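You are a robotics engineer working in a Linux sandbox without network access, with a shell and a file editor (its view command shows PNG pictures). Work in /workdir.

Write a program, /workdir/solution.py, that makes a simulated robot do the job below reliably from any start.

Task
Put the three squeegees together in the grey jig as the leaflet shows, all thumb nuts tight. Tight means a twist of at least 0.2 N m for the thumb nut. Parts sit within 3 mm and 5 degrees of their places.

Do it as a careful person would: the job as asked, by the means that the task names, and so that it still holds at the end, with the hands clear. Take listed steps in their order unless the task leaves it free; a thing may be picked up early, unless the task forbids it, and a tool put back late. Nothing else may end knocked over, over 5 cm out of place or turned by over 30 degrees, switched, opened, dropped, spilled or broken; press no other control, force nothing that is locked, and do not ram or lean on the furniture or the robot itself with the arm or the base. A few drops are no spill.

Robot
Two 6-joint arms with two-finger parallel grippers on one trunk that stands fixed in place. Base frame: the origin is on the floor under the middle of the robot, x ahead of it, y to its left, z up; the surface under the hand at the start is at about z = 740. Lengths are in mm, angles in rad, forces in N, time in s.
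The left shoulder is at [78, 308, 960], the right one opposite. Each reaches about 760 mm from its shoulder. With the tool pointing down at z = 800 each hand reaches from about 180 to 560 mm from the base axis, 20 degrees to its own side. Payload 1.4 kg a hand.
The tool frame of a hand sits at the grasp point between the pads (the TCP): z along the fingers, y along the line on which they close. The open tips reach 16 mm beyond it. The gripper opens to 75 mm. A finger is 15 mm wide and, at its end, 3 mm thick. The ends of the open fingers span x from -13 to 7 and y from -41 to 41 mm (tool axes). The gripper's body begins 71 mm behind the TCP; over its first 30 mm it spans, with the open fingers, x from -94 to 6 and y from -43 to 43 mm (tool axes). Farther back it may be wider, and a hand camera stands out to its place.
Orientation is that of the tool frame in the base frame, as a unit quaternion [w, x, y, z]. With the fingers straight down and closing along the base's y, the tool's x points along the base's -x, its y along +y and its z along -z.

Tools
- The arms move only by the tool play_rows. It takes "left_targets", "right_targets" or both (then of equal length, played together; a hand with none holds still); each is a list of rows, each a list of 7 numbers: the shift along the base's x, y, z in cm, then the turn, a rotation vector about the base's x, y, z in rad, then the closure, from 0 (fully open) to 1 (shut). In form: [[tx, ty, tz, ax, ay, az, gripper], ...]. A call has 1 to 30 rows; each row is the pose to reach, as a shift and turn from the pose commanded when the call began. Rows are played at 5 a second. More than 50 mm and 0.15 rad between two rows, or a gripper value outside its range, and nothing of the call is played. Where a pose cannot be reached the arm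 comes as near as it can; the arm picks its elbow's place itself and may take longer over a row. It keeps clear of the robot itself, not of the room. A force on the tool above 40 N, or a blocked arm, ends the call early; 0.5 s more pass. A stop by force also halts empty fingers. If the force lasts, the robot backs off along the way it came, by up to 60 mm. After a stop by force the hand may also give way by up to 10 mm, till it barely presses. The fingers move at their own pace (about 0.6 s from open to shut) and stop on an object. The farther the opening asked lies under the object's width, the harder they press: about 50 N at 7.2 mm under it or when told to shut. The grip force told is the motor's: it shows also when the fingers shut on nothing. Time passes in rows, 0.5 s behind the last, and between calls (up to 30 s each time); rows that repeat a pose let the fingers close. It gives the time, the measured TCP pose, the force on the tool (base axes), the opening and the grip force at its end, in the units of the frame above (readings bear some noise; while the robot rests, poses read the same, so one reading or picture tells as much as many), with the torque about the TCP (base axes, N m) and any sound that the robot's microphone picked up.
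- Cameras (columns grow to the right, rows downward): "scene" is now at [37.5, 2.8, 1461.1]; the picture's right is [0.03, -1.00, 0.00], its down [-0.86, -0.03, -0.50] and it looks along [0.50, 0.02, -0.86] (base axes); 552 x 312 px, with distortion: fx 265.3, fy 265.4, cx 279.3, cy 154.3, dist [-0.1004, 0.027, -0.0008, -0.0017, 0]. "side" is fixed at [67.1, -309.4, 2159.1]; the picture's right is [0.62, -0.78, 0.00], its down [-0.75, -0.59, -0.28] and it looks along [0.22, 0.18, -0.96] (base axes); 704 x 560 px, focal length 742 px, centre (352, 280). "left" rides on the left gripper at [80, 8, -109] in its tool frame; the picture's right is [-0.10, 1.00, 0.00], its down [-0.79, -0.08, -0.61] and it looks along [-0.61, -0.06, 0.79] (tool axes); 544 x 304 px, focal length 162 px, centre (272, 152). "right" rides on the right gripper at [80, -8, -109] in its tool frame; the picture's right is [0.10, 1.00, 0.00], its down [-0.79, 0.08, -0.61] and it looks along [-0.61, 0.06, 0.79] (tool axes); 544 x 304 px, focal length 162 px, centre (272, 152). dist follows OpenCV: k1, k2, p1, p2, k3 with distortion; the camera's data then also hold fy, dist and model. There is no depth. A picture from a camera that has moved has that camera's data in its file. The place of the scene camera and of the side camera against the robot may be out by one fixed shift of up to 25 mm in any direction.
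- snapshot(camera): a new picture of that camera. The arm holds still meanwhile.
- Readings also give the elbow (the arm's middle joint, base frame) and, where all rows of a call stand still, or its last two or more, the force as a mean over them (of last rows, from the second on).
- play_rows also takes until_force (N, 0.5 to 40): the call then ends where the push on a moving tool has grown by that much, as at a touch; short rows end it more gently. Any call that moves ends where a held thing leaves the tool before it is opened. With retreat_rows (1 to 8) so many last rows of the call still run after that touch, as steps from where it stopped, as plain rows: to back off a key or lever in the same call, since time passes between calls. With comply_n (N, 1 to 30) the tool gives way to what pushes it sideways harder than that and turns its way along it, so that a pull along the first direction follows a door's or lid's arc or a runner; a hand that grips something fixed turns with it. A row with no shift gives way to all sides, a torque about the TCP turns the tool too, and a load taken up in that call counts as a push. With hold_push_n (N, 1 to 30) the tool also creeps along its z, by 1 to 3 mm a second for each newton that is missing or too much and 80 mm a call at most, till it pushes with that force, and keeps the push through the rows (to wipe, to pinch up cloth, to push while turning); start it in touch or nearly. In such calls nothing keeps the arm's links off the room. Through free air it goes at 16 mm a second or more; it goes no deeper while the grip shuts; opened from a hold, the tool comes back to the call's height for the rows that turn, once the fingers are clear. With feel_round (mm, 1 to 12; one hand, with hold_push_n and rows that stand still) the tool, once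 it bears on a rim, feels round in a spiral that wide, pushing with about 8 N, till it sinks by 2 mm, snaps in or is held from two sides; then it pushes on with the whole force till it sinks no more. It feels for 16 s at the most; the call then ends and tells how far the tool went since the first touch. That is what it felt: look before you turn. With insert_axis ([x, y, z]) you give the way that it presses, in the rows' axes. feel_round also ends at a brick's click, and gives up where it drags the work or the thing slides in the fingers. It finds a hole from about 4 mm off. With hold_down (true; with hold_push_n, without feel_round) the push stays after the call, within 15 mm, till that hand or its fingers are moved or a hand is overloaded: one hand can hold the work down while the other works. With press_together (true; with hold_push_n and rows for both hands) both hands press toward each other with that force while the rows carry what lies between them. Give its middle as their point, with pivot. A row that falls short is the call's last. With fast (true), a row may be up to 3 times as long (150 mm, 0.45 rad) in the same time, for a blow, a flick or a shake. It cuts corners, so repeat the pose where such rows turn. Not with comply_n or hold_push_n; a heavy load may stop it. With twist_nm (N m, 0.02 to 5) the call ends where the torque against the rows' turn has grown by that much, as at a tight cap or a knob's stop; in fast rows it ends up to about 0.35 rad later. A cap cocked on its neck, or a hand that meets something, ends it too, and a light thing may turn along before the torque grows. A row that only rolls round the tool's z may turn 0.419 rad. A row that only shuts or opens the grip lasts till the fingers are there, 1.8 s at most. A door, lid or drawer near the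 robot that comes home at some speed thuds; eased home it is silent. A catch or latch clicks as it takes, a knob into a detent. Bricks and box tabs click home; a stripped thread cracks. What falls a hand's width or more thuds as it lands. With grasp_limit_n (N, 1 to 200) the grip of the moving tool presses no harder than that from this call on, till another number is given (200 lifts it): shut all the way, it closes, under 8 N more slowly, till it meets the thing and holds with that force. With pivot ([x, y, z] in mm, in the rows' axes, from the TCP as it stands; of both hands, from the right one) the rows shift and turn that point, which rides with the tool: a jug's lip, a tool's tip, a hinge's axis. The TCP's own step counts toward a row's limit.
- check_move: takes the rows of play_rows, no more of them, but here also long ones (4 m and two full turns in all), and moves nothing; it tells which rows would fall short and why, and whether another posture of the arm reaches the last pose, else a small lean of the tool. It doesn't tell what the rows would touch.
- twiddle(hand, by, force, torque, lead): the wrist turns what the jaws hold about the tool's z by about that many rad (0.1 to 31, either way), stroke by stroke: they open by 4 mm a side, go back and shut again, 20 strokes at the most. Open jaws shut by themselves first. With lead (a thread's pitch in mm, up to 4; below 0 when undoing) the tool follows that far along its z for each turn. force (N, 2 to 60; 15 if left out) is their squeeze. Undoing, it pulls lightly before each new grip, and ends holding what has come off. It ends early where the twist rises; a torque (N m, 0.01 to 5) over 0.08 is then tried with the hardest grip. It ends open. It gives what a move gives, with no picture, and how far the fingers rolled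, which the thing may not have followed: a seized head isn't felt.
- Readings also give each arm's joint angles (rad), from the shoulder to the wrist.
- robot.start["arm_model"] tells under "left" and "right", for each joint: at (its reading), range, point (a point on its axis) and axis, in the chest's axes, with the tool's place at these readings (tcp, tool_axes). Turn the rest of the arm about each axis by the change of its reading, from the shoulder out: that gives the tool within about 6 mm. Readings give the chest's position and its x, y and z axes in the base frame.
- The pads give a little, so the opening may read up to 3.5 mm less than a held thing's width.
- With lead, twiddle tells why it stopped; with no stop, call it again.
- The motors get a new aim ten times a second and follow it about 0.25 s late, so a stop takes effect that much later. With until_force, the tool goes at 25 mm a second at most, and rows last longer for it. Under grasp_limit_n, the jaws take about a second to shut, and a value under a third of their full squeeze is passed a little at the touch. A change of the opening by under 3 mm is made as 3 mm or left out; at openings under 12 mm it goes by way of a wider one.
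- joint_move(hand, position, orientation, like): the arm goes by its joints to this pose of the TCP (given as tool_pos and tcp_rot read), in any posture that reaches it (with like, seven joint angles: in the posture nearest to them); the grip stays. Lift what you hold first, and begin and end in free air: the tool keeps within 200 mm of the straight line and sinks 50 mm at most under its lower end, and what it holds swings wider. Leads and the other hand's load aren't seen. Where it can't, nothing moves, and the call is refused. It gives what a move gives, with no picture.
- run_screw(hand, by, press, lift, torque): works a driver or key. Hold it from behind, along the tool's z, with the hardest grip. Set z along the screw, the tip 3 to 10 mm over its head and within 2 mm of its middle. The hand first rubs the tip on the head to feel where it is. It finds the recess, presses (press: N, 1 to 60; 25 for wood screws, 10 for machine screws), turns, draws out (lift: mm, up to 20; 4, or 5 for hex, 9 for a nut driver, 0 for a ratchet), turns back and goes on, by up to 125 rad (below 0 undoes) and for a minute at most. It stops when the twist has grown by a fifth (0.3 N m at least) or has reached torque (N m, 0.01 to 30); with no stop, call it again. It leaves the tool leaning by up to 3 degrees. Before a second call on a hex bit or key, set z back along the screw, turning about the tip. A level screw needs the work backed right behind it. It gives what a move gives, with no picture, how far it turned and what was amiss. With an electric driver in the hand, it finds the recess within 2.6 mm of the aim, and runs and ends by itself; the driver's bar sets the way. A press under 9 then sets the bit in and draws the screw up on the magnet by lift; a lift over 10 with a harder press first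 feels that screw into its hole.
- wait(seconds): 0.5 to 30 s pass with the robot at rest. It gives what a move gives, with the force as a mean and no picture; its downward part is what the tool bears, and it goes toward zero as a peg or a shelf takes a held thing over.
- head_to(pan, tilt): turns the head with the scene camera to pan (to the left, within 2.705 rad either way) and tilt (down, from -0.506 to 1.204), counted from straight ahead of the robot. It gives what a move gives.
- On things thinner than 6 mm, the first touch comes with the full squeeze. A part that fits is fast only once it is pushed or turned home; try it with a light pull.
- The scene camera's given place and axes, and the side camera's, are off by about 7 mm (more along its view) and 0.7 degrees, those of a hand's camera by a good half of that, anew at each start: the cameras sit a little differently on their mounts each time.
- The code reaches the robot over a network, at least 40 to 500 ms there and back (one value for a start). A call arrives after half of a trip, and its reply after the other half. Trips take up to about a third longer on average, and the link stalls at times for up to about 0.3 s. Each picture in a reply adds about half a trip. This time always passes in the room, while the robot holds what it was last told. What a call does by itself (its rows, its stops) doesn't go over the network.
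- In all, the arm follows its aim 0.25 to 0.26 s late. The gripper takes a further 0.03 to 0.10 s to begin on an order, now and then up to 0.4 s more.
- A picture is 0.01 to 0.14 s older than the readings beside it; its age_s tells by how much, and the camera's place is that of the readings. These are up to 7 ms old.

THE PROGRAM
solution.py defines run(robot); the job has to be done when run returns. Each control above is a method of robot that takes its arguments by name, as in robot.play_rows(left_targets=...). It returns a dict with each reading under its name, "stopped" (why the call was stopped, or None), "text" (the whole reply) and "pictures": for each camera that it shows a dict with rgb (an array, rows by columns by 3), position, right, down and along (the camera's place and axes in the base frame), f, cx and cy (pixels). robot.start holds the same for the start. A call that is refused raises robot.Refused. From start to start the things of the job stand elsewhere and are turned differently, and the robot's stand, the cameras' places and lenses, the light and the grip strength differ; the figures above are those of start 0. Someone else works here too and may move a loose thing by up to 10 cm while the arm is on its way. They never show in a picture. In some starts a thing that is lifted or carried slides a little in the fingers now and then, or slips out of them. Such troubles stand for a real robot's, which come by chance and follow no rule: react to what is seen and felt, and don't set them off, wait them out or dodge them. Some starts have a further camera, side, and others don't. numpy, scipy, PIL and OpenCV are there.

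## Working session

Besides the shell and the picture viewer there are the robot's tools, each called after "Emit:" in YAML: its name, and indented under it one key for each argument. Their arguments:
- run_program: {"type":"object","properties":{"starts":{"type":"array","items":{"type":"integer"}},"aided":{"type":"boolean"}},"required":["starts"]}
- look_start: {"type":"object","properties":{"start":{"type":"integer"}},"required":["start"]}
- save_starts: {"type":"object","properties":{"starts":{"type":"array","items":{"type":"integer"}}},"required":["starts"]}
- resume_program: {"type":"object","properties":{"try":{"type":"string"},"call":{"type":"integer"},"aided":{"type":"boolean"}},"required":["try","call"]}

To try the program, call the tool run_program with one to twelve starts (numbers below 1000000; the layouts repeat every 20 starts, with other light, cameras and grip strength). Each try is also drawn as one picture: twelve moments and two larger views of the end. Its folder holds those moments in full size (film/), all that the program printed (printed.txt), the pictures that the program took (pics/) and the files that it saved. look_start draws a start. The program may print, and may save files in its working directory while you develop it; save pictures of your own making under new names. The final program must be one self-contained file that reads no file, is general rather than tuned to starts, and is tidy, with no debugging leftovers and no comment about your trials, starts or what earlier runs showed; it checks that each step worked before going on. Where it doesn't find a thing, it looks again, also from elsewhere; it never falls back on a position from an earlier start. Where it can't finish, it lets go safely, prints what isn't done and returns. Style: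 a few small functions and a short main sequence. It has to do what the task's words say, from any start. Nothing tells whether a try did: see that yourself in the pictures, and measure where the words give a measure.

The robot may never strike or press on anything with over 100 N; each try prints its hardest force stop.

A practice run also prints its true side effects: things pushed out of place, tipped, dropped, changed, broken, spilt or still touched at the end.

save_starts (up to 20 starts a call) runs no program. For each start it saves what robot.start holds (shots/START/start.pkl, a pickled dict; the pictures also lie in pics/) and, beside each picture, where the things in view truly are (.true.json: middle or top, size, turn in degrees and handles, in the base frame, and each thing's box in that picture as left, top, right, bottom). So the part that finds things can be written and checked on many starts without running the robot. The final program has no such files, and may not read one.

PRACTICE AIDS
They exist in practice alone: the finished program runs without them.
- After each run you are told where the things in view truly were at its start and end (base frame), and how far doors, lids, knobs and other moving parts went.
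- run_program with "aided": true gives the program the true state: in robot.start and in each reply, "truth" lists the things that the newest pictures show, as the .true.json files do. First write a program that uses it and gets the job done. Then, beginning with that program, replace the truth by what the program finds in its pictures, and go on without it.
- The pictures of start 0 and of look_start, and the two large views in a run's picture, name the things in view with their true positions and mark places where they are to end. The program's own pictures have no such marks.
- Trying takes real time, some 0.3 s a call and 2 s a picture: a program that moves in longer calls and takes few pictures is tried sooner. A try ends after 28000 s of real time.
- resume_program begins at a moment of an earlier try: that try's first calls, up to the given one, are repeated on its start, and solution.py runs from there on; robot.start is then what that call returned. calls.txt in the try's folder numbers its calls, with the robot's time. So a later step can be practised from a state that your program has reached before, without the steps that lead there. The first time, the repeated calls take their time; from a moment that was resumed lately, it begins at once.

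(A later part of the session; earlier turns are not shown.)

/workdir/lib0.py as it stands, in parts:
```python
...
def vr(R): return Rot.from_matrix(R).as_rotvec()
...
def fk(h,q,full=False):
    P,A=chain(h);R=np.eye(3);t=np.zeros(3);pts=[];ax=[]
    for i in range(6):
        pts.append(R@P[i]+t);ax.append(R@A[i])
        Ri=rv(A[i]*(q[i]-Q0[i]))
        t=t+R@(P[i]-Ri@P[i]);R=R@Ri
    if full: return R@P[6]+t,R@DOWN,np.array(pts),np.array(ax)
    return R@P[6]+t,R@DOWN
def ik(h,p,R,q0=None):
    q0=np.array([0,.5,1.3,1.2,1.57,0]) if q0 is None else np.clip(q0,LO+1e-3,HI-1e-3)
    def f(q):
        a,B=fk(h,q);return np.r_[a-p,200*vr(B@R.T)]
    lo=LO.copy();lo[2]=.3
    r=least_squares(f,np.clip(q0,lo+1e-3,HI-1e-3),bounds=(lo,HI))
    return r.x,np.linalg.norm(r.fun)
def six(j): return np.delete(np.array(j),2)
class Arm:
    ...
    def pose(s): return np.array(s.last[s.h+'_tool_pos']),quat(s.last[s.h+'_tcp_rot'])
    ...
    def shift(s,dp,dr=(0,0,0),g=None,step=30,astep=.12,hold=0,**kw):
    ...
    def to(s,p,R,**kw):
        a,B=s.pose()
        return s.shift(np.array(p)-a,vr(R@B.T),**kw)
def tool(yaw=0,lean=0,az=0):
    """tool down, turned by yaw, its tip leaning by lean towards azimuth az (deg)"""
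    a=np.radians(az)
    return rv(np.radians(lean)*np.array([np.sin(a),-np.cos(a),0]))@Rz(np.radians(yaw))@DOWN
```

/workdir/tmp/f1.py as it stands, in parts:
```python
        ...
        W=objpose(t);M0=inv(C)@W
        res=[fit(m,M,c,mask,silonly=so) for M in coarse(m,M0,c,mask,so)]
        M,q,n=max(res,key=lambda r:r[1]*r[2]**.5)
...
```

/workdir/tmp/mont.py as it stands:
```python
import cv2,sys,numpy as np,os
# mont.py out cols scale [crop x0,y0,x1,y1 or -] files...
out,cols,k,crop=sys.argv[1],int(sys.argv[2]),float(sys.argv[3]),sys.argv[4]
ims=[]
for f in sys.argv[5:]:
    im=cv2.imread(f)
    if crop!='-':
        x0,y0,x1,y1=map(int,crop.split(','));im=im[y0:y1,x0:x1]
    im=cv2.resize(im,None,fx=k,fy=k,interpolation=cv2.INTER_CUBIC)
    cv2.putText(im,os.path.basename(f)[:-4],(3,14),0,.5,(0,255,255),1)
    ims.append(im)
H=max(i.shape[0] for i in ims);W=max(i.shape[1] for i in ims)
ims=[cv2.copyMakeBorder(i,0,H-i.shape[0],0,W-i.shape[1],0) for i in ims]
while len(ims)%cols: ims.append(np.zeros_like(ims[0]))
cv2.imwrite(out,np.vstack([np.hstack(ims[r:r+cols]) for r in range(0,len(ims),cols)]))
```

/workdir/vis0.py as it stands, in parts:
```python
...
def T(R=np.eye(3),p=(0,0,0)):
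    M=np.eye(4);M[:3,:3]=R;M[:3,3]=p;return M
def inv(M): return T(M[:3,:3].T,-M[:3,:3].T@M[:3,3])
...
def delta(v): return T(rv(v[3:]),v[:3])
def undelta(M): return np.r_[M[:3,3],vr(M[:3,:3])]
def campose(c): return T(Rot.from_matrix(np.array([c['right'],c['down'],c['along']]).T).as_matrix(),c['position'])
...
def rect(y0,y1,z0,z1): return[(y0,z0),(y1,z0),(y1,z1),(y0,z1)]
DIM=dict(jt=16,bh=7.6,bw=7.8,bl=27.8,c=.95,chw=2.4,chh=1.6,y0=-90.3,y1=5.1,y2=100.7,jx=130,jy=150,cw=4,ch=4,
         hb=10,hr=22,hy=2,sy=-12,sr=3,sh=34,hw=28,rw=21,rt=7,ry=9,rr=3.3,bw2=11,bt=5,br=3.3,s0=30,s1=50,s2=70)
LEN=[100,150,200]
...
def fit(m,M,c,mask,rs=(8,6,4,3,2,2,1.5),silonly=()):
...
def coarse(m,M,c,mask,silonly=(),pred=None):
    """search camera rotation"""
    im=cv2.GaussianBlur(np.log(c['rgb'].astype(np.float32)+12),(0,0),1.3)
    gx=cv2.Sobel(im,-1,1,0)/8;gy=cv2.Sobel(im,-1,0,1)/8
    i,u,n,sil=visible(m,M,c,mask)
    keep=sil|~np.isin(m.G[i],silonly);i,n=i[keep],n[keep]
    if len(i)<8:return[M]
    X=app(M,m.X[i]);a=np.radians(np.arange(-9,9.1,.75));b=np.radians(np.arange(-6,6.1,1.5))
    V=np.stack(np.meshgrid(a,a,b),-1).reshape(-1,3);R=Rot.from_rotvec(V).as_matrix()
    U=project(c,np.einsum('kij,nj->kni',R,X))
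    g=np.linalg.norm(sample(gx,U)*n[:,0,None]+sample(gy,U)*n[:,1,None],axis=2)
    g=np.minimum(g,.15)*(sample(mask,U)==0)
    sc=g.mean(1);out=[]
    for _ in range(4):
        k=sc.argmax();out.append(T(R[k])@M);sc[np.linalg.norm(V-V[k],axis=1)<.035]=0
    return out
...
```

View /workdir/tmp/z1.png

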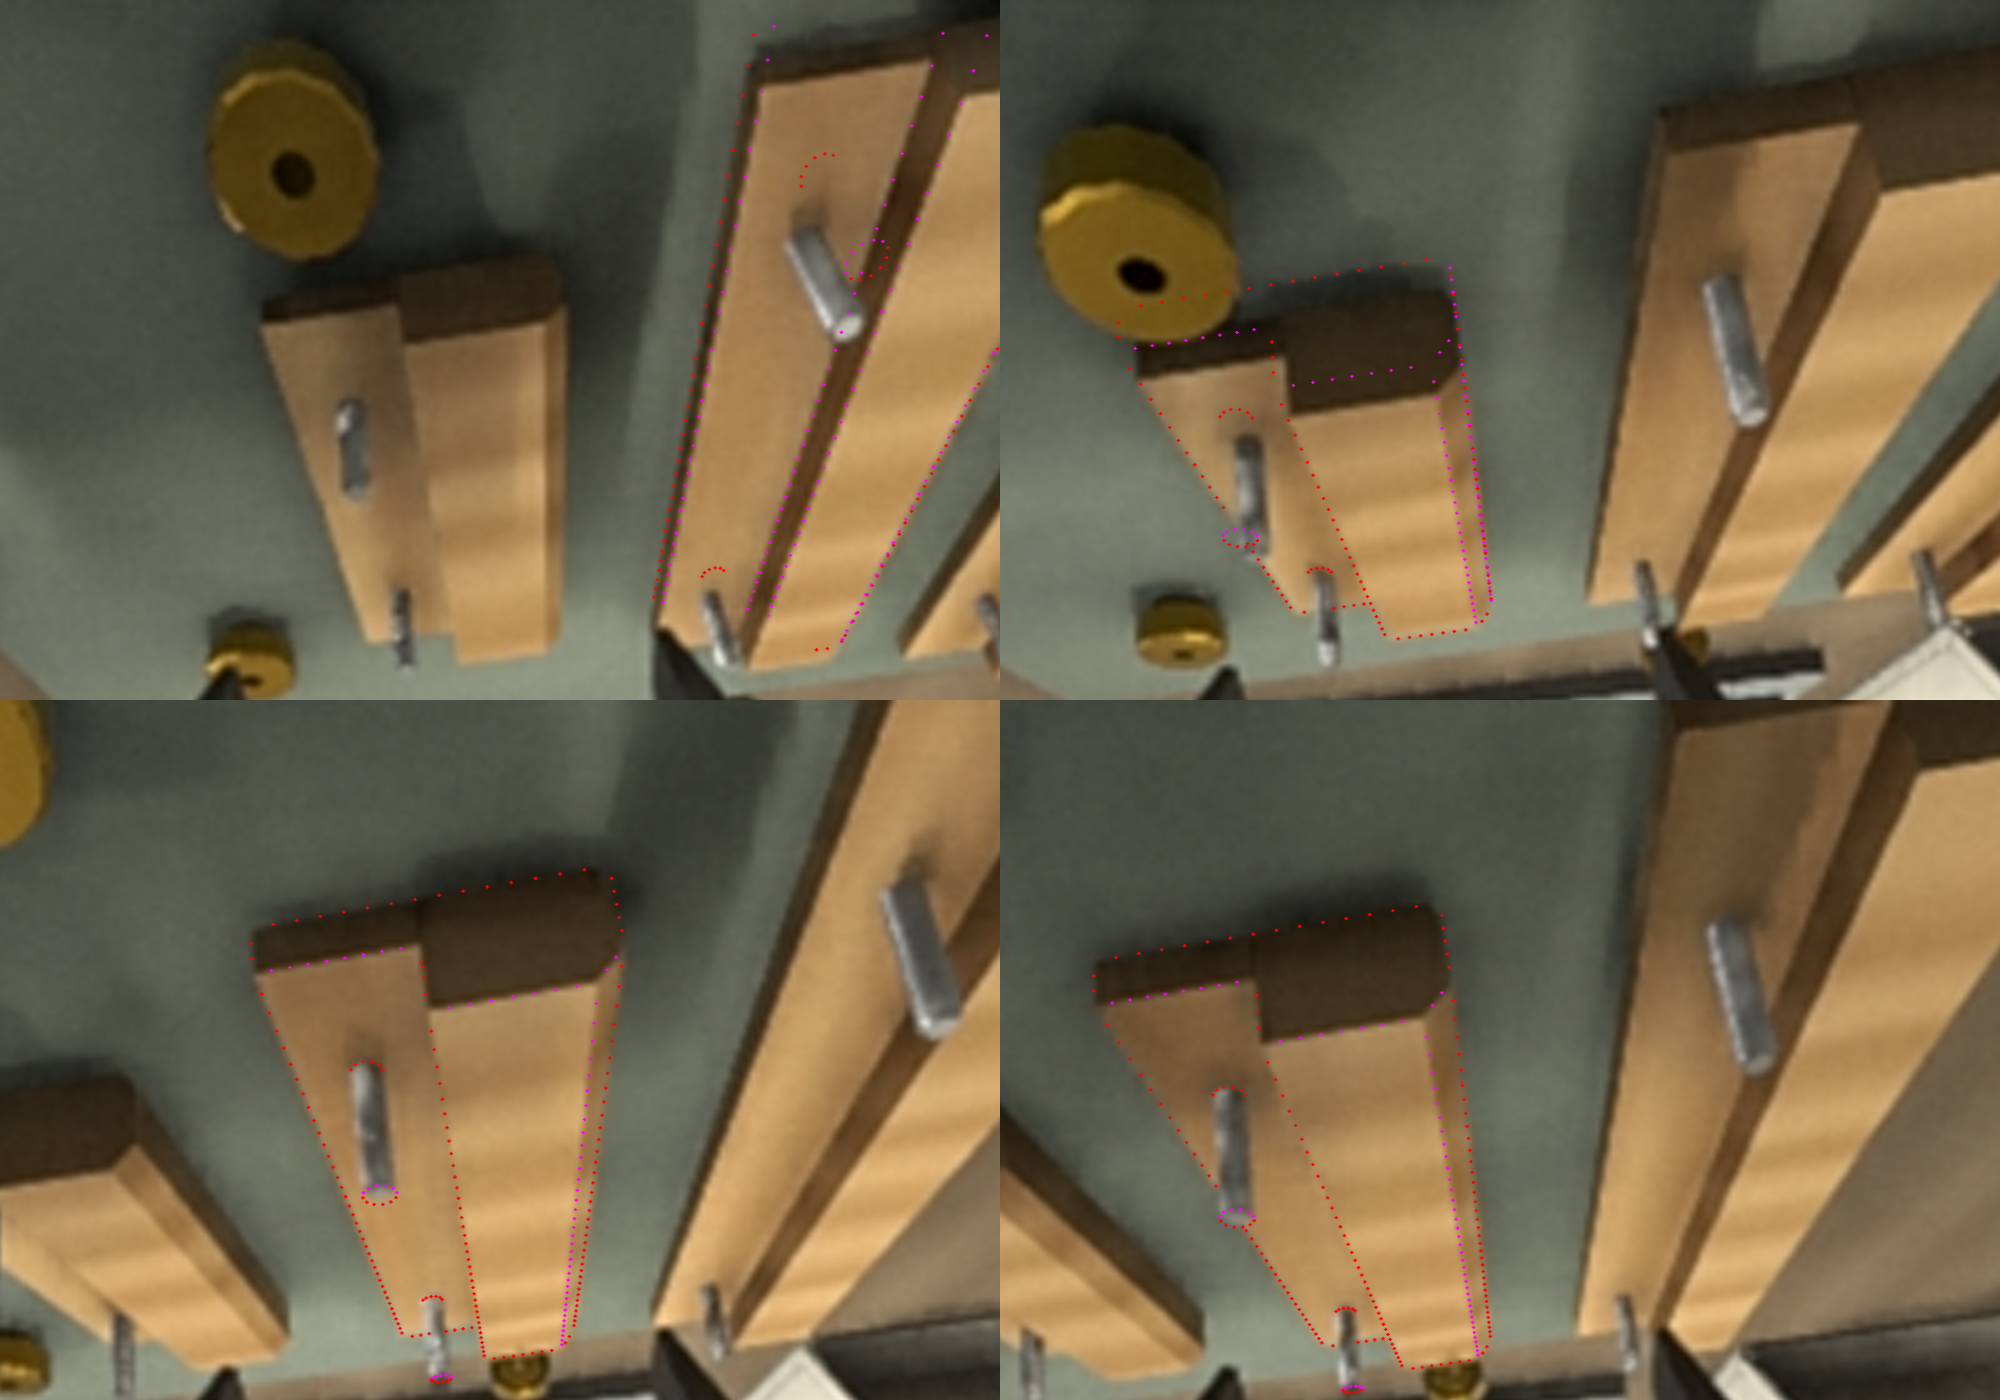

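```bash
cd /workdir; python3 - <<'E'
s=open('vis0.py').read()
s=s.replace("DIM=dict(jt=16,bh=7.6,bw=7.8,bl=27.8,c=.95,chw=2.4,chh=1.6,y0=-90.3,y1=5.1,y2=100.7,jx=130,jy=150,cw=4,ch=4,","DIM=dict(jt=16,bh=7.5,bw=7.8,bl=27.7,c=.7,chw=2,chh=1.7,y0=-89.9,y1=5.1,y2=100.1,jx=129.4,jy=149.3,cw=5,ch=5,")
s=s.replace("hb=10,hr=22,hy=2,sy=-12,sr=3,sh=34","hb=8,hr=20,hy=-2,sy=-15,sr=2.6,sh=34")
s=s.replace("    sc=g.mean(1);out=[]","    al=np.abs(m.D[i,0])>.9;sc=g[:,al].mean(1)*g[:,~al].mean(1) if al.any() and (~al).any() else g.mean(1);out=[]")
open('vis0.py','w').write(s)
s=open('tmp/f1.py').read()
s=s.replace("res=[fit(m,M,c,mask,silonly=so)","res=[fit(m,M,c,mask,(5,4,3,2,2,1.5),silonly=so)")
open('tmp/f1.py','w').write(s)
E
python3 tmp/f1.py > tmp/f1.txt; grep handle tmp/f1.txt | head -20
cat > tmp/km.py <<'E'
import sys;sys.path.insert(0,'/workdir')
from vis0 import *
import pickle
F=pickle.load(open('tmp/fits.pkl','rb'))
def mount(v):
    q=six(v['read'][v['h']+'_joint angles']);p,R=fk(v['h'],q)
    return inv(T(R,p))@campose(v['c'])
for s in(12,6,19):
  for h in('left','right'):
    A=[v for v in F if v['s']==s and v['h']==h]
    for a,b in zip(A,A[1:]): b['dq']=six(b['read'][h+'_joint angles'])-six(a['read'][h+'_joint angles'])
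    A[0]['dq']=np.zeros(6)
    V=[v for v in A if v['q']>.75 and v['n']>100]
    for v in V: v['Mo']=mount(v);v['qq']=six(v['read'][h+'_joint angles'])
    def torque(q):
        p,R,P,A=fk(h,q,True)
        com=[(P[1]+P[2])/2,(P[2]+P[3])/2,(P[3]+P[4])/2,P[5]+R[:,2]*45];ms=[1.4,1.0,.6,.9];up=[1,2,3,5]
        return np.array([sum(A[j]@np.cross(c-P[j],[0,0,-9.81*m]) for c,m,u in zip(com,ms,up) if u>=j) for j in range(6)])/1000
    for v in V:v['tq']=torque(v['qq'])
    qm=np.mean([v['qq'] for v in V],0)
    def res(x,mode,out=False):
        r=[]
        for v in V:
            q=v['qq'];qq=q+x[:6]
            if 't' in mode: qq=qq+x[12:18]*v['tq']
            if 'g' in mode: qq=qq+x[18:24]*(q-qm)
            if 'b' in mode: qq=qq+x[24:30]*np.tanh(v['dq']/.02)
            p,R=fk(h,qq);C=T(R,p)
            if 's' in mode: C=T(p=[60,300 if h=='left' else -300,900])@delta(x[30:36]*[100,100,100,1,1,1])@T(p=[-60,-300 if h=='left' else 300,-900])@C
            C=C@v['Mo']@delta(x[6:12]*[100,100,100,1,1,1])
            e=undelta(inv(v['W'])@C@v['M'])
            if v['kind'][0]=='jig':
                e=undelta(inv(C@inv(v['Mo']))@v['W']@inv(v['M'])@inv(v['Mo']));r.append(np.r_[e[:3],np.degrees(e[3:])*3])
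            else: r.append(np.r_[e[:3]*[1,1,.5],0,0,0])
        if out:return np.array(r)
        return np.r_[np.ravel(r),x[:6]/.05,x[6:9]/.03,x[9:12]/.007,x[12:]/.05]
    print(s,h,len(V))
    for mode in('','t','g','b','s','gb'):
        r=least_squares(res,np.zeros(36),args=(mode,));e=res(r.x,mode,True);x=r.x
        ex={'':x[:0],'t':np.degrees(x[12:18]),'g':x[18:24]*100,'b':np.degrees(x[24:30]),'s':np.r_[x[30:33]*100,np.degrees(x[33:])],'gb':np.r_[x[18:24]*100,np.degrees(x[24:30])]}[mode]
        print('  %2s %4.0f'%(mode,r.cost),'off',np.degrees(x[:6]),'mnt',x[6:9]*100,ex,'rms',e[:,:3].std(0),e[:,3:].std(0)/3)
E
python3 tmp/km.py
```

```text
12 21 left ('handle', 0) 0.82 220 [-10.69  -4.67   2.03] [1.52 3.53 3.33]
12 22 left ('handle', 0) 0.85 230 [-0.37 13.08  5.64] [ 5.42 -0.37  0.02]
12 23 left ('handle', 0) 0.84 192 [9.08 0.74 5.87] [ 1.02 -3.2  -2.36]
12 24 left ('handle', 1) 0.77 272 [-9.84 -3.31  2.65] [2.32 3.57 3.74]
12 25 left ('handle', 1) 0.76 274 [ 5.09  1.66 -0.56] [ 6.03  0.13 -0.56]
12 26 left ('handle', 1) 0.85 239 [6.77 0.51 5.67] [ 0.86 -2.84 -2.04]
12 27 left ('handle', 2) 0.81 367 [-6.54 -7.78  4.95] [2.28 5.45 3.24]
12 28 left ('handle', 2) 0.88 376 [-2.92 -1.91  0.94] [ 5.79  0.88 -1.1 ]
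12 29 left ('handle', 2) 0.73 297 [-5.15 -8.    5.72] [ 0.55 -3.44 -4.13]
6 21 left ('handle', 0) 0.81 247 [ 5.49  0.11 -1.32] [-1.14 -1.14  0.23]
6 22 left ('handle', 0) 0.79 230 [2.54 0.29 0.33] [-1.25  0.46  0.99]
6 23 left ('handle', 0) 0.84 213 [-1.78  3.61 -1.13] [-0.16  2.21  2.23]
6 24 left ('handle', 1) 0.87 302 [ 6.25 -0.25 -1.26] [-1.21 -1.07  0.41]
6 25 left ('handle', 1) 0.73 302 [6.7  0.28 0.77] [-0.75 -0.26  0.66]
6 26 left ('handle', 1) 0.92 266 [-1.52  2.35 -1.42] [-0.25  1.8   2.09]
6 27 left ('handle', 2) 0.78 350 [ 3.87  0.75 -1.6 ] [-0.59 -0.1   1.12]
6 28 left ('handle', 2) 0.84 365 [ 3.27 -1.79 -2.99] [-1.75  0.61  1.14]
6 29 left ('handle', 2) 0.95 274 [ 2.53  1.83 -1.12] [-0.31  0.52  1.09]
19 21 left ('handle', 0) 0.71 218 [-7.51  4.91 -1.84] [ 1.26  1.63 -2.84]
19 22 left ('handle', 0) 0.65 229 [-0.2   2.26 -0.21] [ 0.61  0.44 -3.51]
12 left 27
      560 off [-0.12  3.77 -4.45  4.34  1.38 -0.37] mnt [ 0.17  0.76 -2.04] [] rms [4.47 3.38 1.67] [0.34 0.33 0.15]
   t  503 off [-0.12  5.29 -4.57  4.6   1.42 -0.36] mnt [ 0.03 -0.13 -1.53] [ 0.   -0.13 -0.08  0.67 -2.4   0.  ] rms [4.31 2.98 1.11] [0.32 0.39 0.13]
   g  166 off [-0.04  4.29 -4.73  4.43  1.7  -0.68] mnt [-0.29  2.76 -3.5 ] [-3.18 -2.09  0.09  0.12 -1.2   0.41] rms [2.38 1.82 0.86] [0.19 0.24 0.34]
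   b  497 off [-0.1   3.99 -4.83  4.63  1.35 -0.36] mnt [ 0.03  0.57 -2.18] [-0.19 -0.13  0.11 -0.04  0.06 -0.15] rms [4.43 2.96 1.25] [0.33 0.35 0.2 ]
   s  117 off [-0.1   3.05 -2.43  5.04  1.43 -0.43] mnt [-0.07  2.11 -3.39] [ 11.13  -3.2  -10.69  -0.36  -1.56   0.1 ] rms [1.76 1.89 0.6 ] [0.19 0.21 0.12]
  gb  152 off [-0.02  4.33 -4.72  4.41  1.71 -0.67] mnt [-0.28  2.98 -3.7 ] [-3.15 -2.35 -0.33  0.18  0.01  0.45 -0.09 -0.02  0.08 -0.05 -0.19 -0.07] rms [2.27 1.7  0.77] [0.23 0.21 0.35]
12 right 32
      189 off [-0.61  2.15 -2.08  2.08 -0.16 -3.16] mnt [2.36 4.17 1.84] [] rms [2.33 1.37 1.1 ] [0.25 0.22 0.15]
   t  177 off [-0.63  2.59 -2.53  2.27 -0.15 -3.17] mnt [2.56 2.66 3.65] [ 0.   -0.06  0.06  0.43  2.22  0.  ] rms [2.28 1.36 1.14] [0.23 0.16 0.15]
   g  125 off [-0.5   2.15 -2.48  2.64  0.   -3.28] mnt [2.29 2.79 3.19] [-1.35 -0.62 -0.09 -0.86 -1.88  0.23] rms [1.79 1.47 1.08] [0.23 0.13 0.16]
   b  177 off [-0.63  2.17 -2.07  2.09 -0.17 -3.17] mnt [2.35 4.34 1.86] [-0.02  0.03  0.07  0.12 -0.16  0.17] rms [2.19 1.34 1.11] [0.25 0.23 0.19]
   s   74 off [-0.16  1.86 -1.07  2.43 -0.67 -2.74] mnt [2.16 2.87 2.49] [ 6.27  0.24 -3.23  0.03 -1.09 -0.16] rms [1.54 1.03 0.67] [0.16 0.16 0.09]
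  gb  117 off [-0.51  2.1  -2.44  2.65 -0.04 -3.28] mnt [2.32 2.7  3.45] [-1.31 -0.72 -0.25 -1.28 -1.    0.17  0.01  0.03  0.05  0.15 -0.09  0.1 ] rms [1.78 1.3  1.09] [0.22 0.15 0.15]
6 left 24
      132 off [ 0.82 -0.55  1.3  -1.93  1.07 -0.7 ] mnt [ 1.79  1.92 -2.63] [] rms [2.02 1.9  0.79] [0.37 0.25 0.17]
   t  100 off [ 0.86 -3.09  1.54 -1.92  1.12 -0.67] mnt [ 2.1  -0.07  0.51] [-0.    0.16  0.05  0.21  2.73  0.  ] rms [1.86 1.58 0.64] [0.22 0.28 0.16]
   g   50 off [ 0.76 -1.31  2.03 -2.25  0.87 -0.61] mnt [ 2.17  0.61 -0.76] [ 1.14  0.3  -1.31 -0.66 -1.49 -0.24] rms [0.92 1.1  0.55] [0.18 0.24 0.15]
   b  126 off [ 0.81 -0.58  1.41 -2.03  1.07 -0.73] mnt [ 1.71  2.07 -2.73] [ 0.01 -0.01 -0.08  0.01 -0.09 -0.1 ] rms [2.06 1.8  0.74] [0.34 0.26 0.14]
   s   23 off [ 0.05  1.4  -0.72 -1.66  0.47 -1.29] mnt [ 2.44  3.29 -3.64] [-8.73 -0.7  -2.31 -0.28 -0.91 -0.05] rms [0.75 0.55 0.37] [0.14 0.14 0.09]
  gb   44 off [ 0.78 -1.32  2.   -2.21  0.85 -0.62] mnt [ 2.33  0.5  -0.63] [ 1.22  0.46 -1.34 -0.46 -1.09 -0.2  -0.04 -0.01  0.05 -0.04 -0.08 -0.14] rms [0.8  1.08 0.56] [0.18 0.22 0.12]
6 right 31
      194 off [-0.09  0.83 -0.8   0.93  0.1  -2.37] mnt [-3.83  3.56 -9.24] [] rms [2.29 1.33 1.15] [0.21 0.22 0.13]
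   t  175 off [-0.11  1.55 -1.53  0.9  -0.   -2.38] mnt [-3.76  3.11 -8.75] [-0.   -0.08  0.14  0.44 -3.67  0.  ] rms [2.18 1.32 1.13] [0.22 0.21 0.12]
   g   88 off [ 0.07  0.84 -1.15  1.35  0.3  -2.51] mnt [-3.93  2.32 -8.53] [-1.8  -0.97 -0.45 -1.68 -0.85  0.16] rms [1.69 0.73 1.01] [0.14 0.14 0.22]
   b  178 off [-0.08  0.85 -0.74  0.88  0.1  -2.38] mnt [-3.88  3.84 -9.41] [-0.09 -0.1   0.01  0.02 -0.09  0.17] rms [2.28 1.19 1.  ] [0.2  0.22 0.18]
   s   76 off [-0.06  1.58 -0.02  0.84 -0.28 -2.34] mnt [ -3.95   3.42 -10.67] [ 4.68  1.76 -2.36  0.31 -1.44 -0.06] rms [1.7  0.69 0.73] [0.12 0.14 0.08]
  gb   80 off [ 0.06  0.79 -1.17  1.42  0.31 -2.51] mnt [-3.82  2.   -8.26] [-1.89 -0.5  -0.38 -1.99 -0.1   0.1   0.07 -0.06  0.01  0.08 -0.06  0.05] rms [1.65 0.65 0.93] [0.15 0.14 0.2 ]
19 left 16
      107 off [-0.83 -0.94  2.4  -2.24 -1.64  1.58] mnt [-1.74  0.74 -4.6 ] [] rms [1.63 2.16 1.25] [0.45 0.48 0.17]
   t   85 off [-0.85 -1.76 -0.71 -2.15 -1.65  1.56] mnt [-1.48 -1.51 -0.9 ] [ 0.   -0.    0.7   0.1   3.36  0.  ] rms [1.24 1.73 1.41] [0.44 0.45 0.17]
   g   80 off [-0.84 -1.42  3.12 -2.71 -1.63  1.59] mnt [-1.57  0.65 -3.98] [ 0.3  -3.18 -2.74 -1.38 -2.72 -0.07] rms [1.21 1.52 1.51] [0.42 0.43 0.17]
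   b  104 off [-0.85 -0.88  2.47 -2.46 -1.63  1.57] mnt [-1.87  1.25 -5.28] [ 0.03 -0.08 -0.07  0.08 -0.04 -0.06] rms [1.51 2.2  1.17] [0.46 0.47 0.15]
   s   64 off [-0.24 -0.32  0.24 -0.54 -1.85  1.96] mnt [-1.5   2.47 -6.18] [-0.84  4.81 -9.96 -0.06 -0.48  0.24] rms [1.02 1.11 1.12] [0.41 0.47 0.14]
  gb   76 off [-0.85 -1.51  3.22 -2.79 -1.63  1.59] mnt [-1.62  0.55 -3.73] [ 0.33 -2.54 -2.95 -1.93 -3.25 -0.01 -0.01 -0.1   0.05  0.19  0.04 -0.09] rms [1.14 1.49 1.4 ] [0.41 0.45 0.15]
19 right 32
      129 off [ 0.27  0.55 -0.26 -0.04  0.37 -2.29] mnt [ 2.37  1.38 -2.44] [] rms [1.29 1.08 1.32] [0.45 0.36 0.11]
   t  129 off [ 0.26  0.76 -0.54 -0.09  0.36 -2.29] mnt [ 2.41  1.65 -2.75] [ 0.   -0.02  0.07 -0.09 -0.38  0.  ] rms [1.28 1.1  1.3 ] [0.45 0.36 0.11]
   g  113 off [ 0.32  0.47 -0.28  0.03  0.44 -2.37] mnt [ 2.52  1.06 -2.05] [-0.69 -0.36 -0.31 -0.77 -2.09  0.03] rms [1.11 1.   1.28] [0.45 0.34 0.14]
   b  119 off [ 0.28  0.6  -0.17 -0.17  0.38 -2.3 ] mnt [ 2.29  1.83 -2.86] [-0.1  -0.07 -0.03  0.03 -0.06  0.07] rms [1.09 1.02 1.2 ] [0.46 0.37 0.15]
   s   96 off [-0.05  0.68 -0.03 -0.05  0.15 -2.64] mnt [ 2.21  1.9  -3.79] [ 0.38  3.11 -2.46 -0.07 -0.53 -0.05] rms [0.88 0.8  1.14] [0.43 0.38 0.11]
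  gb  107 off [ 0.3   0.43 -0.27  0.07  0.43 -2.35] mnt [ 2.53  0.99 -1.76] [-0.57 -0.18 -0.4  -1.35 -1.75 -0.03 -0.06 -0.06 -0.02  0.08 -0.03  0.05] rms [0.96 1.03 1.18] [0.46 0.35 0.16]
```

```bash
cd /workdir; cat > solution.py <<'E'
import sys,os,time,pickle
sys.path.insert(0,'/workdir')
from lib0 import *
def run(robot):
    L=Arm(robot,'left');R=Arm(robot,'right')
    def show(A,t=''):
        p,B=A.pose();r=A.last
        qc,_=ik(A.h,A.cp,A.cR,A.q())
        print(t,'pos',p,'err',p-A.cp,np.degrees(vr(B@A.cR.T)),'dq',np.degrees(A.q()-qc),'F',r[A.h+'_contact_force'],r['clock'])
    L.to([440,100,900],tool(50));show(L)
    L.to([440,100,820],tool(50));show(L)
    for i in range(2): L.shift([0,0,0],hold=3);show(L,'hold')
    for d in ([.5,0,0],)*5+([-.5,0,0],)*5+([0,.5,0],)*4+([0,-.5,0],)*4+([0,0,-.5],)*3+([2,0,0],[-2,0,0],[0,2,0],[0,-2,0]):
        L.shift(d);show(L,str(d))
    for d in (.005,)*4+(-.005,)*4:
        L.shift([0,0,0],[0,0,d]);show(L,'yaw %s'%d)
    R.to([400,-200,900],tool(0));show(R)
    R.to([400,-200,820],tool(85));show(R)
    for d in ([1,0,0],)*3+([-1,0,0],)*3+([0,1,0],)*2+([0,-1,0],)*2+([0,0,-5],)*2:
        R.shift(d);show(R,str(d))
    # look at the right fingers with the left camera
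    R.to([400,-40,900],tool(0));L.to([400,40,940],tool(-90,45,-90));robot.snapshot(camera='left')
    R.shift([0,0,0],g=1,hold=3)
    R.to([400,-40,900],tool(90));robot.snapshot(camera='left')
E
sed -i 's/    R.to(\[400,-40,900\],tool(0));L.to(\[400,40,940\],tool(-90,45,-90))/    L.to([400,160,900],tool(-60));L.to([400,70,950],tool(-90,35,-90));R.to([400,-40,900],tool(0))/; s/R.to(\[400,-40,900\],tool(90))/R.to([400,-70,900],tool(-60))/' solution.py
```

```text
(no output)
```

Emit:
run_program:
  starts: [6]

```text
start 6: the program ran to its end; ended at 67 s after 58 calls; force stops 0; side effects: none; picture: runs/006_start6/film.png
truly, at the start (base frame, mm): squeegee jig middle [450.0, 0.0, 752.0], turned -90.0 degrees; long squeegee handle middle [580.0, 327.0, 766.0], turned -85.0 degrees; orange squeegee rubber middle [586.0, -311.0, 760.0], turned -96.0 degrees; long clamp bar middle [384.0, -291.0, 759.0], turned -96.0 degrees; medium squeegee handle middle [493.0, 320.0, 766.0], turned -85.0 degrees; green squeegee rubber middle [518.0, -305.0, 760.0], turned -96.0 degrees; medium clamp bar middle [334.0, -287.0, 759.0], turned -96.0 degrees; short squeegee handle middle [407.0, 312.0, 766.0], turned -85.0 degrees; blue squeegee rubber middle [451.0, -298.0, 760.0], turned -96.0 degrees; short clamp bar middle [284.0, -282.0, 759.0], turned -96.0 degrees; thumb nut middle [348.0, 256.0, 757.0], turned 67.0 degrees; thumb nut middle [434.0, 432.0, 757.0], turned -122.0 degrees; thumb nut middle [272.0, 301.0, 757.0], turned -32.0 degrees; thumb nut middle [353.0, 429.0, 757.0], turned -59.0 degrees; thumb nut middle [387.0, 388.0, 757.0], turned 3.0 degrees; thumb nut middle [516.0, 182.0, 753.0], turned 4.0 degrees
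truly, at the end (base frame, mm): squeegee jig middle [364.0, -8.0, 752.0], turned -90.0 degrees; long squeegee handle middle [580.0, 327.0, 766.0], turned -85.0 degrees; orange squeegee rubber middle [586.0, -311.0, 760.0], turned -96.0 degrees; long clamp bar middle [384.0, -291.0, 759.0], turned -96.0 degrees; medium squeegee handle middle [493.0, 320.0, 766.0], turned -85.0 degrees; green squeegee rubber middle [518.0, -305.0, 760.0], turned -96.0 degrees; medium clamp bar middle [334.0, -287.0, 759.0], turned -96.0 degrees; short squeegee handle middle [407.0, 312.0, 766.0], turned -85.0 degrees; blue squeegee rubber middle [451.0, -298.0, 760.0], turned -96.0 degrees; short clamp bar middle [284.0, -282.0, 759.0], turned -96.0 degrees; thumb nut middle [348.0, 256.0, 757.0], turned 67.0 degrees; thumb nut middle [434.0, 432.0, 757.0], turned -122.0 degrees; thumb nut middle [272.0, 301.0, 757.0], turned -32.0 degrees; thumb nut middle [353.0, 429.0, 757.0], turned -59.0 degrees; thumb nut middle [387.0, 388.0, 757.0], turned 3.0 degrees; thumb nut middle [516.0, 182.0, 753.0], turned 4.0 degrees
439.7  98.8 817.5] err [ 0.2  0.2 -0.2] [ 0.15 -0.05  0.27] dq [ 0.11 -0.08  0.1  -0.13  0.21  0.33] F [0.8, 0.0, -0.5] 33.5
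yaw -0.005 pos [439.5  98.6 817.9] err [0.  0.  0.2] [ 0.15 -0.05  0.26] dq [-0.01 -0.01  0.01  0.06  0.21  0.21] F [0.5, 0.5, -0.2] 34.4
yaw -0.005 pos [439.8  98.7 818. ] err [0.3 0.1 0.3] [ 0.2  -0.16  0.18] dq [-0.02 -0.06 -0.02  0.02  0.21  0.2 ] F [-0.9, 1.0, 0.5] 35.2
yaw -0.005 pos [439.8  98.7 818. ] err [0.3 0.1 0.3] [ 0.2  -0.16  0.47] dq [-0.03 -0.11  0.06 -0.01  0.21  0.48] F [-0.9, 0.4, -1.1] 36.1
 pos [ 399.6 -197.9  901.5] err [-0.4  2.1  1.5] [ 0.23 -0.23  0.11] dq [ 0.19 -0.27 -0.04  0.05 -0.22  0.13] F [-1.3, -0.5, 0.5] 39.1
 pos [ 400.2 -202.   818.6] err [-0.2  0.1  0.1] [ 0.09  0.21 -0.4 ] dq [ 0.01  0.12 -0.23  0.23 -0.13  0.38] F [0.8, 0.8, 0.1] 42.4
[1, 0, 0] pos [ 401.1 -201.5  819.2] err [-0.3  0.6  0.7] [ 0.16 -0.03 -0.31] dq [ 0.07 -0.05 -0.06  0.12 -0.13  0.33] F [0.6, 0.4, -0.7] 43.4
[1, 0, 0] pos [ 402.5 -202.1  818.8] err [0.1 0.  0.3] [ 0.16 -0.03 -0.08] dq [-0.1  -0.05 -0.07  0.01 -0.13 -0.02] F [-2.0, -0.2, 0.6] 44.2
[1, 0, 0] pos [ 403.3 -201.6  819. ] err [-0.1  0.5  0.5] [ 0.16 -0.03 -0.08] dq [-0.05 -0.11 -0.01  0.02 -0.13  0.04] F [-0.4, -0.8, 0.8] 45.1
[-1, 0, 0] pos [ 402.5 -202.1  818.8] err [0.1 0.  0.3] [0.16 0.13 0.01] dq [-0.1  -0.05 -0.07  0.13 -0.13 -0.13] F [0.7, 0.7, -0.2] 46.0
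[-1, 0, 0] pos [ 402.1 -203.   818.4] err [ 0.7 -0.9 -0.1] [0.   0.14 0.01] dq [-0.28  0.12 -0.29  0.24 -0.13 -0.25] F [-0.1, 0.0, -0.3] 46.9
[-1, 0, 0] pos [ 400.6 -202.8  818.9] err [ 0.2 -0.7  0.4] [0.09 0.22 0.17] dq [-0.22  0.12 -0.17  0.23 -0.13 -0.31] F [1.1, 0.3, 0.2] 47.7
[0, 1, 0] pos [ 400.3 -201.6  819.1] err [-0.1 -0.5  0.6] [0.09 0.22 0.17] dq [-0.14 -0.07 -0.11  0.3  -0.13 -0.28] F [0.3, 0.6, 0.3] 48.6
[0, 1, 0] pos [ 400.4 -200.9  819. ] err [ 0.  -0.8  0.5] [0.16 0.13 0.17] dq [-0.22 -0.03  0.01  0.14 -0.13 -0.42] F [-0.1, 0.0, -0.4] 49.5
[0, -1, 0] pos [ 400.6 -201.3  819.1] err [ 0.2 -0.2  0.6] [0.16 0.13 0.17] dq [-0.14 -0.07 -0.05  0.18 -0.13 -0.28] F [0.1, 0.4, -0.1] 50.3
[0, -1, 0] pos [ 400.8 -201.9  819.5] err [0.4 0.2 1. ] [ 0.16 -0.03  0.01] dq [-0.11  0.   -0.23  0.23 -0.13 -0.13] F [-0.6, 0.5, -0.8] 51.2
[0, 0, -5] pos [ 401.1 -202.   815.3] err [0.7 0.1 1.8] [ 0.16 -0.03  0.01] dq [-0.11 -0.15 -0.24  0.4  -0.13 -0.13] F [-0.7, 0.9, 0.9] 52.1
[0, 0, -5] pos [ 400.9 -201.7  809.7] err [0.5 0.4 1.2] [ 0.16 -0.03  0.01] dq [-0.11 -0.04 -0.23  0.39 -0.13 -0.13] F [0.4, 0.1, 1.5] 52.9
```

```bash
cd /workdir; head -30 runs/006_start6/printed.txt | cut -c1-150; python3 tmp/mont.py tmp/z1.png 2 3 122,0,422,220 $(ls runs/006_start6/pics/*left.png | tail -2)
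```

```text
 pos [440.5 101.4 900.8] err [0.5 1.4 0.8] [ 0.05 -0.1  -0.2 ] dq [-0.16 -0.09 -0.22  0.16  0.13 -0.37] F [-1.8, 0.0, 0.6] 3.2
 pos [440.4  98.7 820.7] err [0.9 0.1 1.5] [-0.01 -0.26 -0.15] dq [-0.03 -0.21 -0.08  0.01  0.21 -0.1 ] F [0.1, -0.6, -0.2] 4.5
hold pos [440.3  98.7 820.7] err [0.8 0.1 1.5] [-0.01 -0.26 -0.15] dq [-0.03 -0.21 -0.08  0.12  0.21 -0.1 ] F [-0.3, 0.4, 0.7] 6.0
hold pos [440.3  98.7 820.7] err [0.8 0.1 1.5] [-0.01 -0.26 -0.15] dq [-0.03 -0.21 -0.08  0.12  0.21 -0.1 ] F [0.5, -0.1, 0.6] 7.5
[0.5, 0, 0] pos [440.3  98.7 820.7] err [0.3 0.1 1.5] [-0.01 -0.26 -0.15] dq [-0.   -0.31  0.1   0.04  0.21 -0.07] F [0.5, -0.2, 0.7] 8.3
[0.5, 0, 0] pos [441.2  99.3 820.3] err [0.7 0.7 1.1] [ 0.1  -0.21 -0.04] dq [-0.09 -0.13 -0.   -0.04  0.21 -0.05] F [-0.4, 1.2, 0.3] 9.2
[0.5, 0, 0] pos [441.2  99.5 820.1] err [0.2 0.9 0.9] [ 0.1  -0.21 -0.04] dq [-0.07 -0.23  0.18 -0.12  0.21 -0.02] F [-1.2, 0.2, -0.4] 10.1
[0.5, 0, 0] pos [441.2  99.5 820.1] err [-0.3  0.9  0.9] [ 0.1  -0.21 -0.04] dq [-0.04 -0.33  0.37 -0.2   0.21  0.  ] F [0.4, -0.5, 0.0] 10.9
[0.5, 0, 0] pos [442.3  98.5 819.1] err [ 0.3 -0.1 -0.1] [ 0.1  -0.21 -0.04] dq [ 0.09 -0.09  0.15 -0.17  0.21  0.03] F [-1.8, 0.8, 0.7] 11.8
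[-0.5, 0, 0] pos [441.6  98.7 819. ] err [ 0.1  0.1 -0.2] [ 0.1  -0.21 -0.04] dq [-0.04  0.01  0.02 -0.09  0.21  0.  ] F [0.4, 0.0, -0.2] 12.7
[-0.5, 0, 0] pos [441.6  98.7 819. ] err [ 0.6  0.1 -0.2] [ 0.1  -0.21 -0.04] dq [-0.07  0.11 -0.16 -0.01  0.21 -0.02] F [-0.3, -0.7, -0.1] 13.5
[-0.5, 0, 0] pos [440.   99.  817.8] err [-0.5  0.4 -1.4] [ 0.26 -0.01 -0.15] dq [ 0.02  0.1   0.17 -0.15  0.21  0.01] F [1.2, 0.3, 0.4] 14.4
[-0.5, 0, 0] pos [439.5  99.6 818.2] err [-0.5  1.  -1. ] [ 0.21  0.1  -0.15] dq [-0.   -0.02  0.22 -0.07  0.21 -0.07] F [0.7, -0.5, 0.0] 15.3
[-0.5, 0, 0] pos [438.9  99.3 818.3] err [-0.6  0.7 -0.9] [ 0.21  0.1  -0.15] dq [-0.03  0.02  0.09  0.01  0.21 -0.04] F [1.2, -0.3, -0.3] 16.1
[0, 0.5, 0] pos [438.9  99.3 818.3] err [-0.6  0.2 -0.9] [ 0.21  0.1  -0.15] dq [0.03 0.06 0.01 0.04 0.21 0.02] F [1.0, 1.3, 0.2] 17.0
[0, 0.5, 0] pos [439.  100.2 819. ] err [-0.5  0.6 -0.2] [ 0.2  -0.16 -0.04] dq [-0.02 -0.12  0.23 -0.1   0.21  0.02] F [1.3, -0.4, -0.2] 17.9
[0, 0.5, 0] pos [439.5 100.5 819.1] err [ 0.   0.4 -0.1] [ 0.2  -0.16 -0.04] dq [ 0.04  0.03 -0.02 -0.01  0.21  0.08] F [-0.2, 1.3, -0.1] 18.7
[0, 0.5, 0] pos [439.5 100.3 818.8] err [ 0.  -0.3 -0.4] [ 0.2  -0.16  0.11] dq [ 0.1   0.07  0.02 -0.03  0.21  0.14] F [0.7, -0.5, 0.1] 19.6
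[0, -0.5, 0] pos [439.5 100.3 818.8] err [ 0.   0.2 -0.4] [ 0.2  -0.16  0.11] dq [ 0.04  0.03  0.09 -0.07  0.21  0.08] F [0.5, 0.6, -0.5] 20.5
[0, -0.5, 0] pos [439.4  99.8 819. ] err [-0.1  0.2 -0.2] [ 0.2  -0.16 -0.04] dq [ 0.09 -0.01  0.05 -0.04  0.21  0.08] F [-1.2, 0.1, 0.0] 21.3
[0, -0.5, 0] pos [439.4  99.9 818.7] err [-0.1  0.8 -0.5] [ 0.2  -0.16 -0.04] dq [-0.08 -0.05  0.24 -0.13  0.21 -0.04] F [0.2, -1.1, 0.2] 22.2
[0, -0.5, 0] pos [439.2  99.4 818.6] err [-0.3  0.8 -0.6] [ 0.2  -0.16 -0.04] dq [-0.03 -0.09  0.32 -0.16  0.21 -0.04] F [-0.4, 0.6, 0.9] 23.1
[0, 0, -0.5] pos [439.2  99.4 818.6] err [-0.3  0.8 -0.1] [ 0.2  -0.16 -0.04] dq [-0.03 -0.14  0.27 -0.08  0.21 -0.04] F [-0.2, 0.1, -0.4] 23.9
[0, 0, -0.5] pos [439.5  98.8 818.6] err [0.  0.2 0.4] [ 0.1  -0.21 -0.04] dq [ 0.09 -0.18  0.23 -0.1   0.21 -0.04] F [-0.8, 0.0, -0.1] 24.8
[0, 0, -0.5] pos [439.5  98.8 818.6] err [0.  0.2 0.9] [ 0.1  -0.21 -0.04] dq [ 0.09 -0.22  0.18 -0.01  0.21 -0.04] F [0.3, 0.5, -0.7] 25.7
[2, 0, 0] pos [441.5  98.8 818.1] err [0.  0.2 0.4] [ 0.1  -0.21 -0.04] dq [ 0.07 -0.23  0.29 -0.22  0.21  0.06] F [-0.7, 0.6, 0.0] 26.5
[-2, 0, 0] pos [439.3  99.1 817. ] err [-0.2  0.5 -0.7] [ 0.26 -0.01 -0.04] dq [ 0.09 -0.05  0.18 -0.01  0.21 -0.04] F [1.0, 0.4, 0.8] 27.4
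[0, 2, 0] pos [438.9 100.3 817.1] err [-0.6 -0.3 -0.6] [ 0.26 -0.01  0.11] dq [0.1  0.06 0.05 0.   0.21 0.2 ] F [0.5, 0.4, -1.7] 28.3
[0, -2, 0] pos [438.6  99.1 817.1] err [-0.9  0.5 -0.6] [ 0.26 -0.01 -0.04] dq [ 0.09 -0.11  0.47 -0.24  0.21 -0.04] F [0.6, 0.4, -1.4] 29.1
yaw 0.005 pos [439.5  98.7 817.9] err [0.  0.1 0.2] [ 0.1  -0.21 -0.43] dq [ 0.1  -0.06  0.1  -0.09  0.21 -0.32] F [-1.4, 0.3, -0.6] 30.0
```

View /workdir/tmp/z1.png

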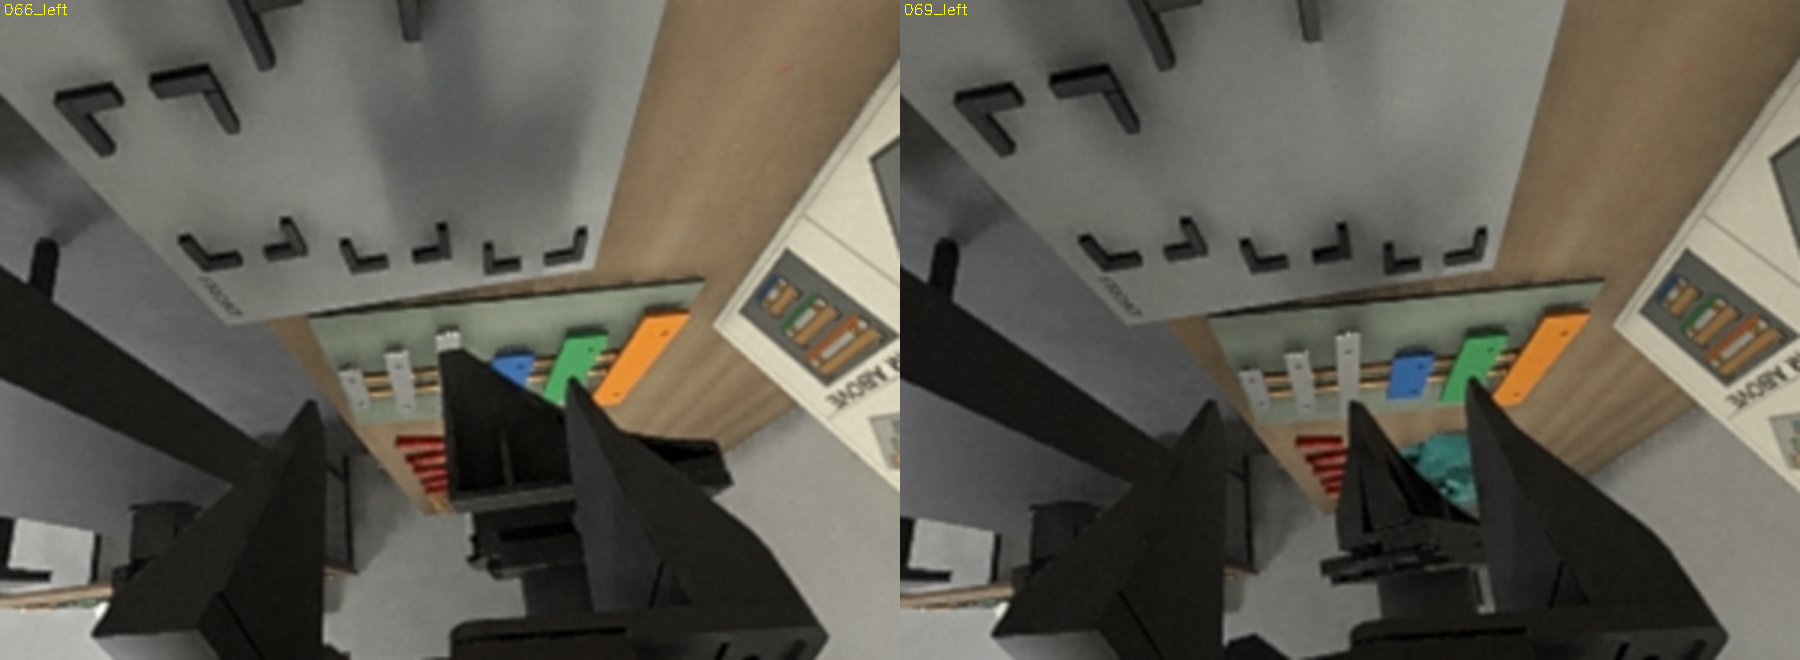

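Emit:
save_starts:
  starts: [20,21,22,23,24,25,26,27,28,29,30,31,32,33,34,35,36,37,38,39]

```text
shots/20: start.pkl, pics/000_scene.true.json, pics/000_right.true.json, pics/000_left.true.json, pics/000_side.true.json
shots/21: start.pkl, pics/000_scene.true.json, pics/000_right.true.json, pics/000_left.true.json, pics/000_side.true.json
shots/22: start.pkl, pics/000_scene.true.json, pics/000_right.true.json, pics/000_left.true.json, pics/000_side.true.json
shots/23: start.pkl, pics/000_scene.true.json, pics/000_right.true.json, pics/000_left.true.json, pics/000_side.true.json
shots/24: start.pkl, pics/000_scene.true.json, pics/000_right.true.json, pics/000_left.true.json, pics/000_side.true.json
shots/25: start.pkl, pics/000_scene.true.json, pics/000_right.true.json, pics/000_left.true.json, pics/000_side.true.json
shots/26: start.pkl, pics/000_scene.true.json, pics/000_right.true.json, pics/000_left.true.json, pics/000_side.true.json
shots/27: start.pkl, pics/000_scene.true.json, pics/000_right.true.json, pics/000_left.true.json, pics/000_side.true.json
shots/28: start.pkl, pics/000_scene.true.json, pics/000_right.true.json, pics/000_left.true.json, pics/000_side.true.json
shots/29: start.pkl, pics/000_scene.true.json, pics/000_right.true.json, pics/000_left.true.json, pics/000_side.true.json
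shots/30: start.pkl, pics/000_scene.true.json, pics/000_right.true.json, pics/000_left.true.json, pics/000_side.true.json
shots/31: start.pkl, pics/000_scene.true.json, pics/000_right.true.json, pics/000_left.true.json, pics/000_side.true.json
shots/32: start.pkl, pics/000_scene.true.json, pics/000_right.true.json, pics/000_left.true.json, pics/000_side.true.json
shots/33: start.pkl, pics/000_scene.true.json, pics/000_right.true.json, pics/000_left.true.json, pics/000_side.true.json
shots/34: start.pkl, pics/000_scene.true.json, pics/000_right.true.json, pics/000_left.true.json, pics/000_side.true.json
shots/35: start.pkl, pics/000_scene.true.json, pics/000_right.true.json, pics/000_left.true.json, pics/000_side.true.json
shots/36: start.pkl, pics/000_scene.true.json, pics/000_right.true.json, pics/000_left.true.json, pics/000_side.true.json
shots/37: start.pkl, pics/000_scene.true.json, pics/000_right.true.json, pics/000_left.true.json, pics/000_side.true.json
shots/38: start.pkl, pics/000_scene.true.json, pics/000_right.true.json, pics/000_left.true.json, pics/000_side.true.json
shots/39: start.pkl, pics/000_scene.true.json, pics/000_right.true.json, pics/000_left.true.json, pics/000_side.true.json
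```

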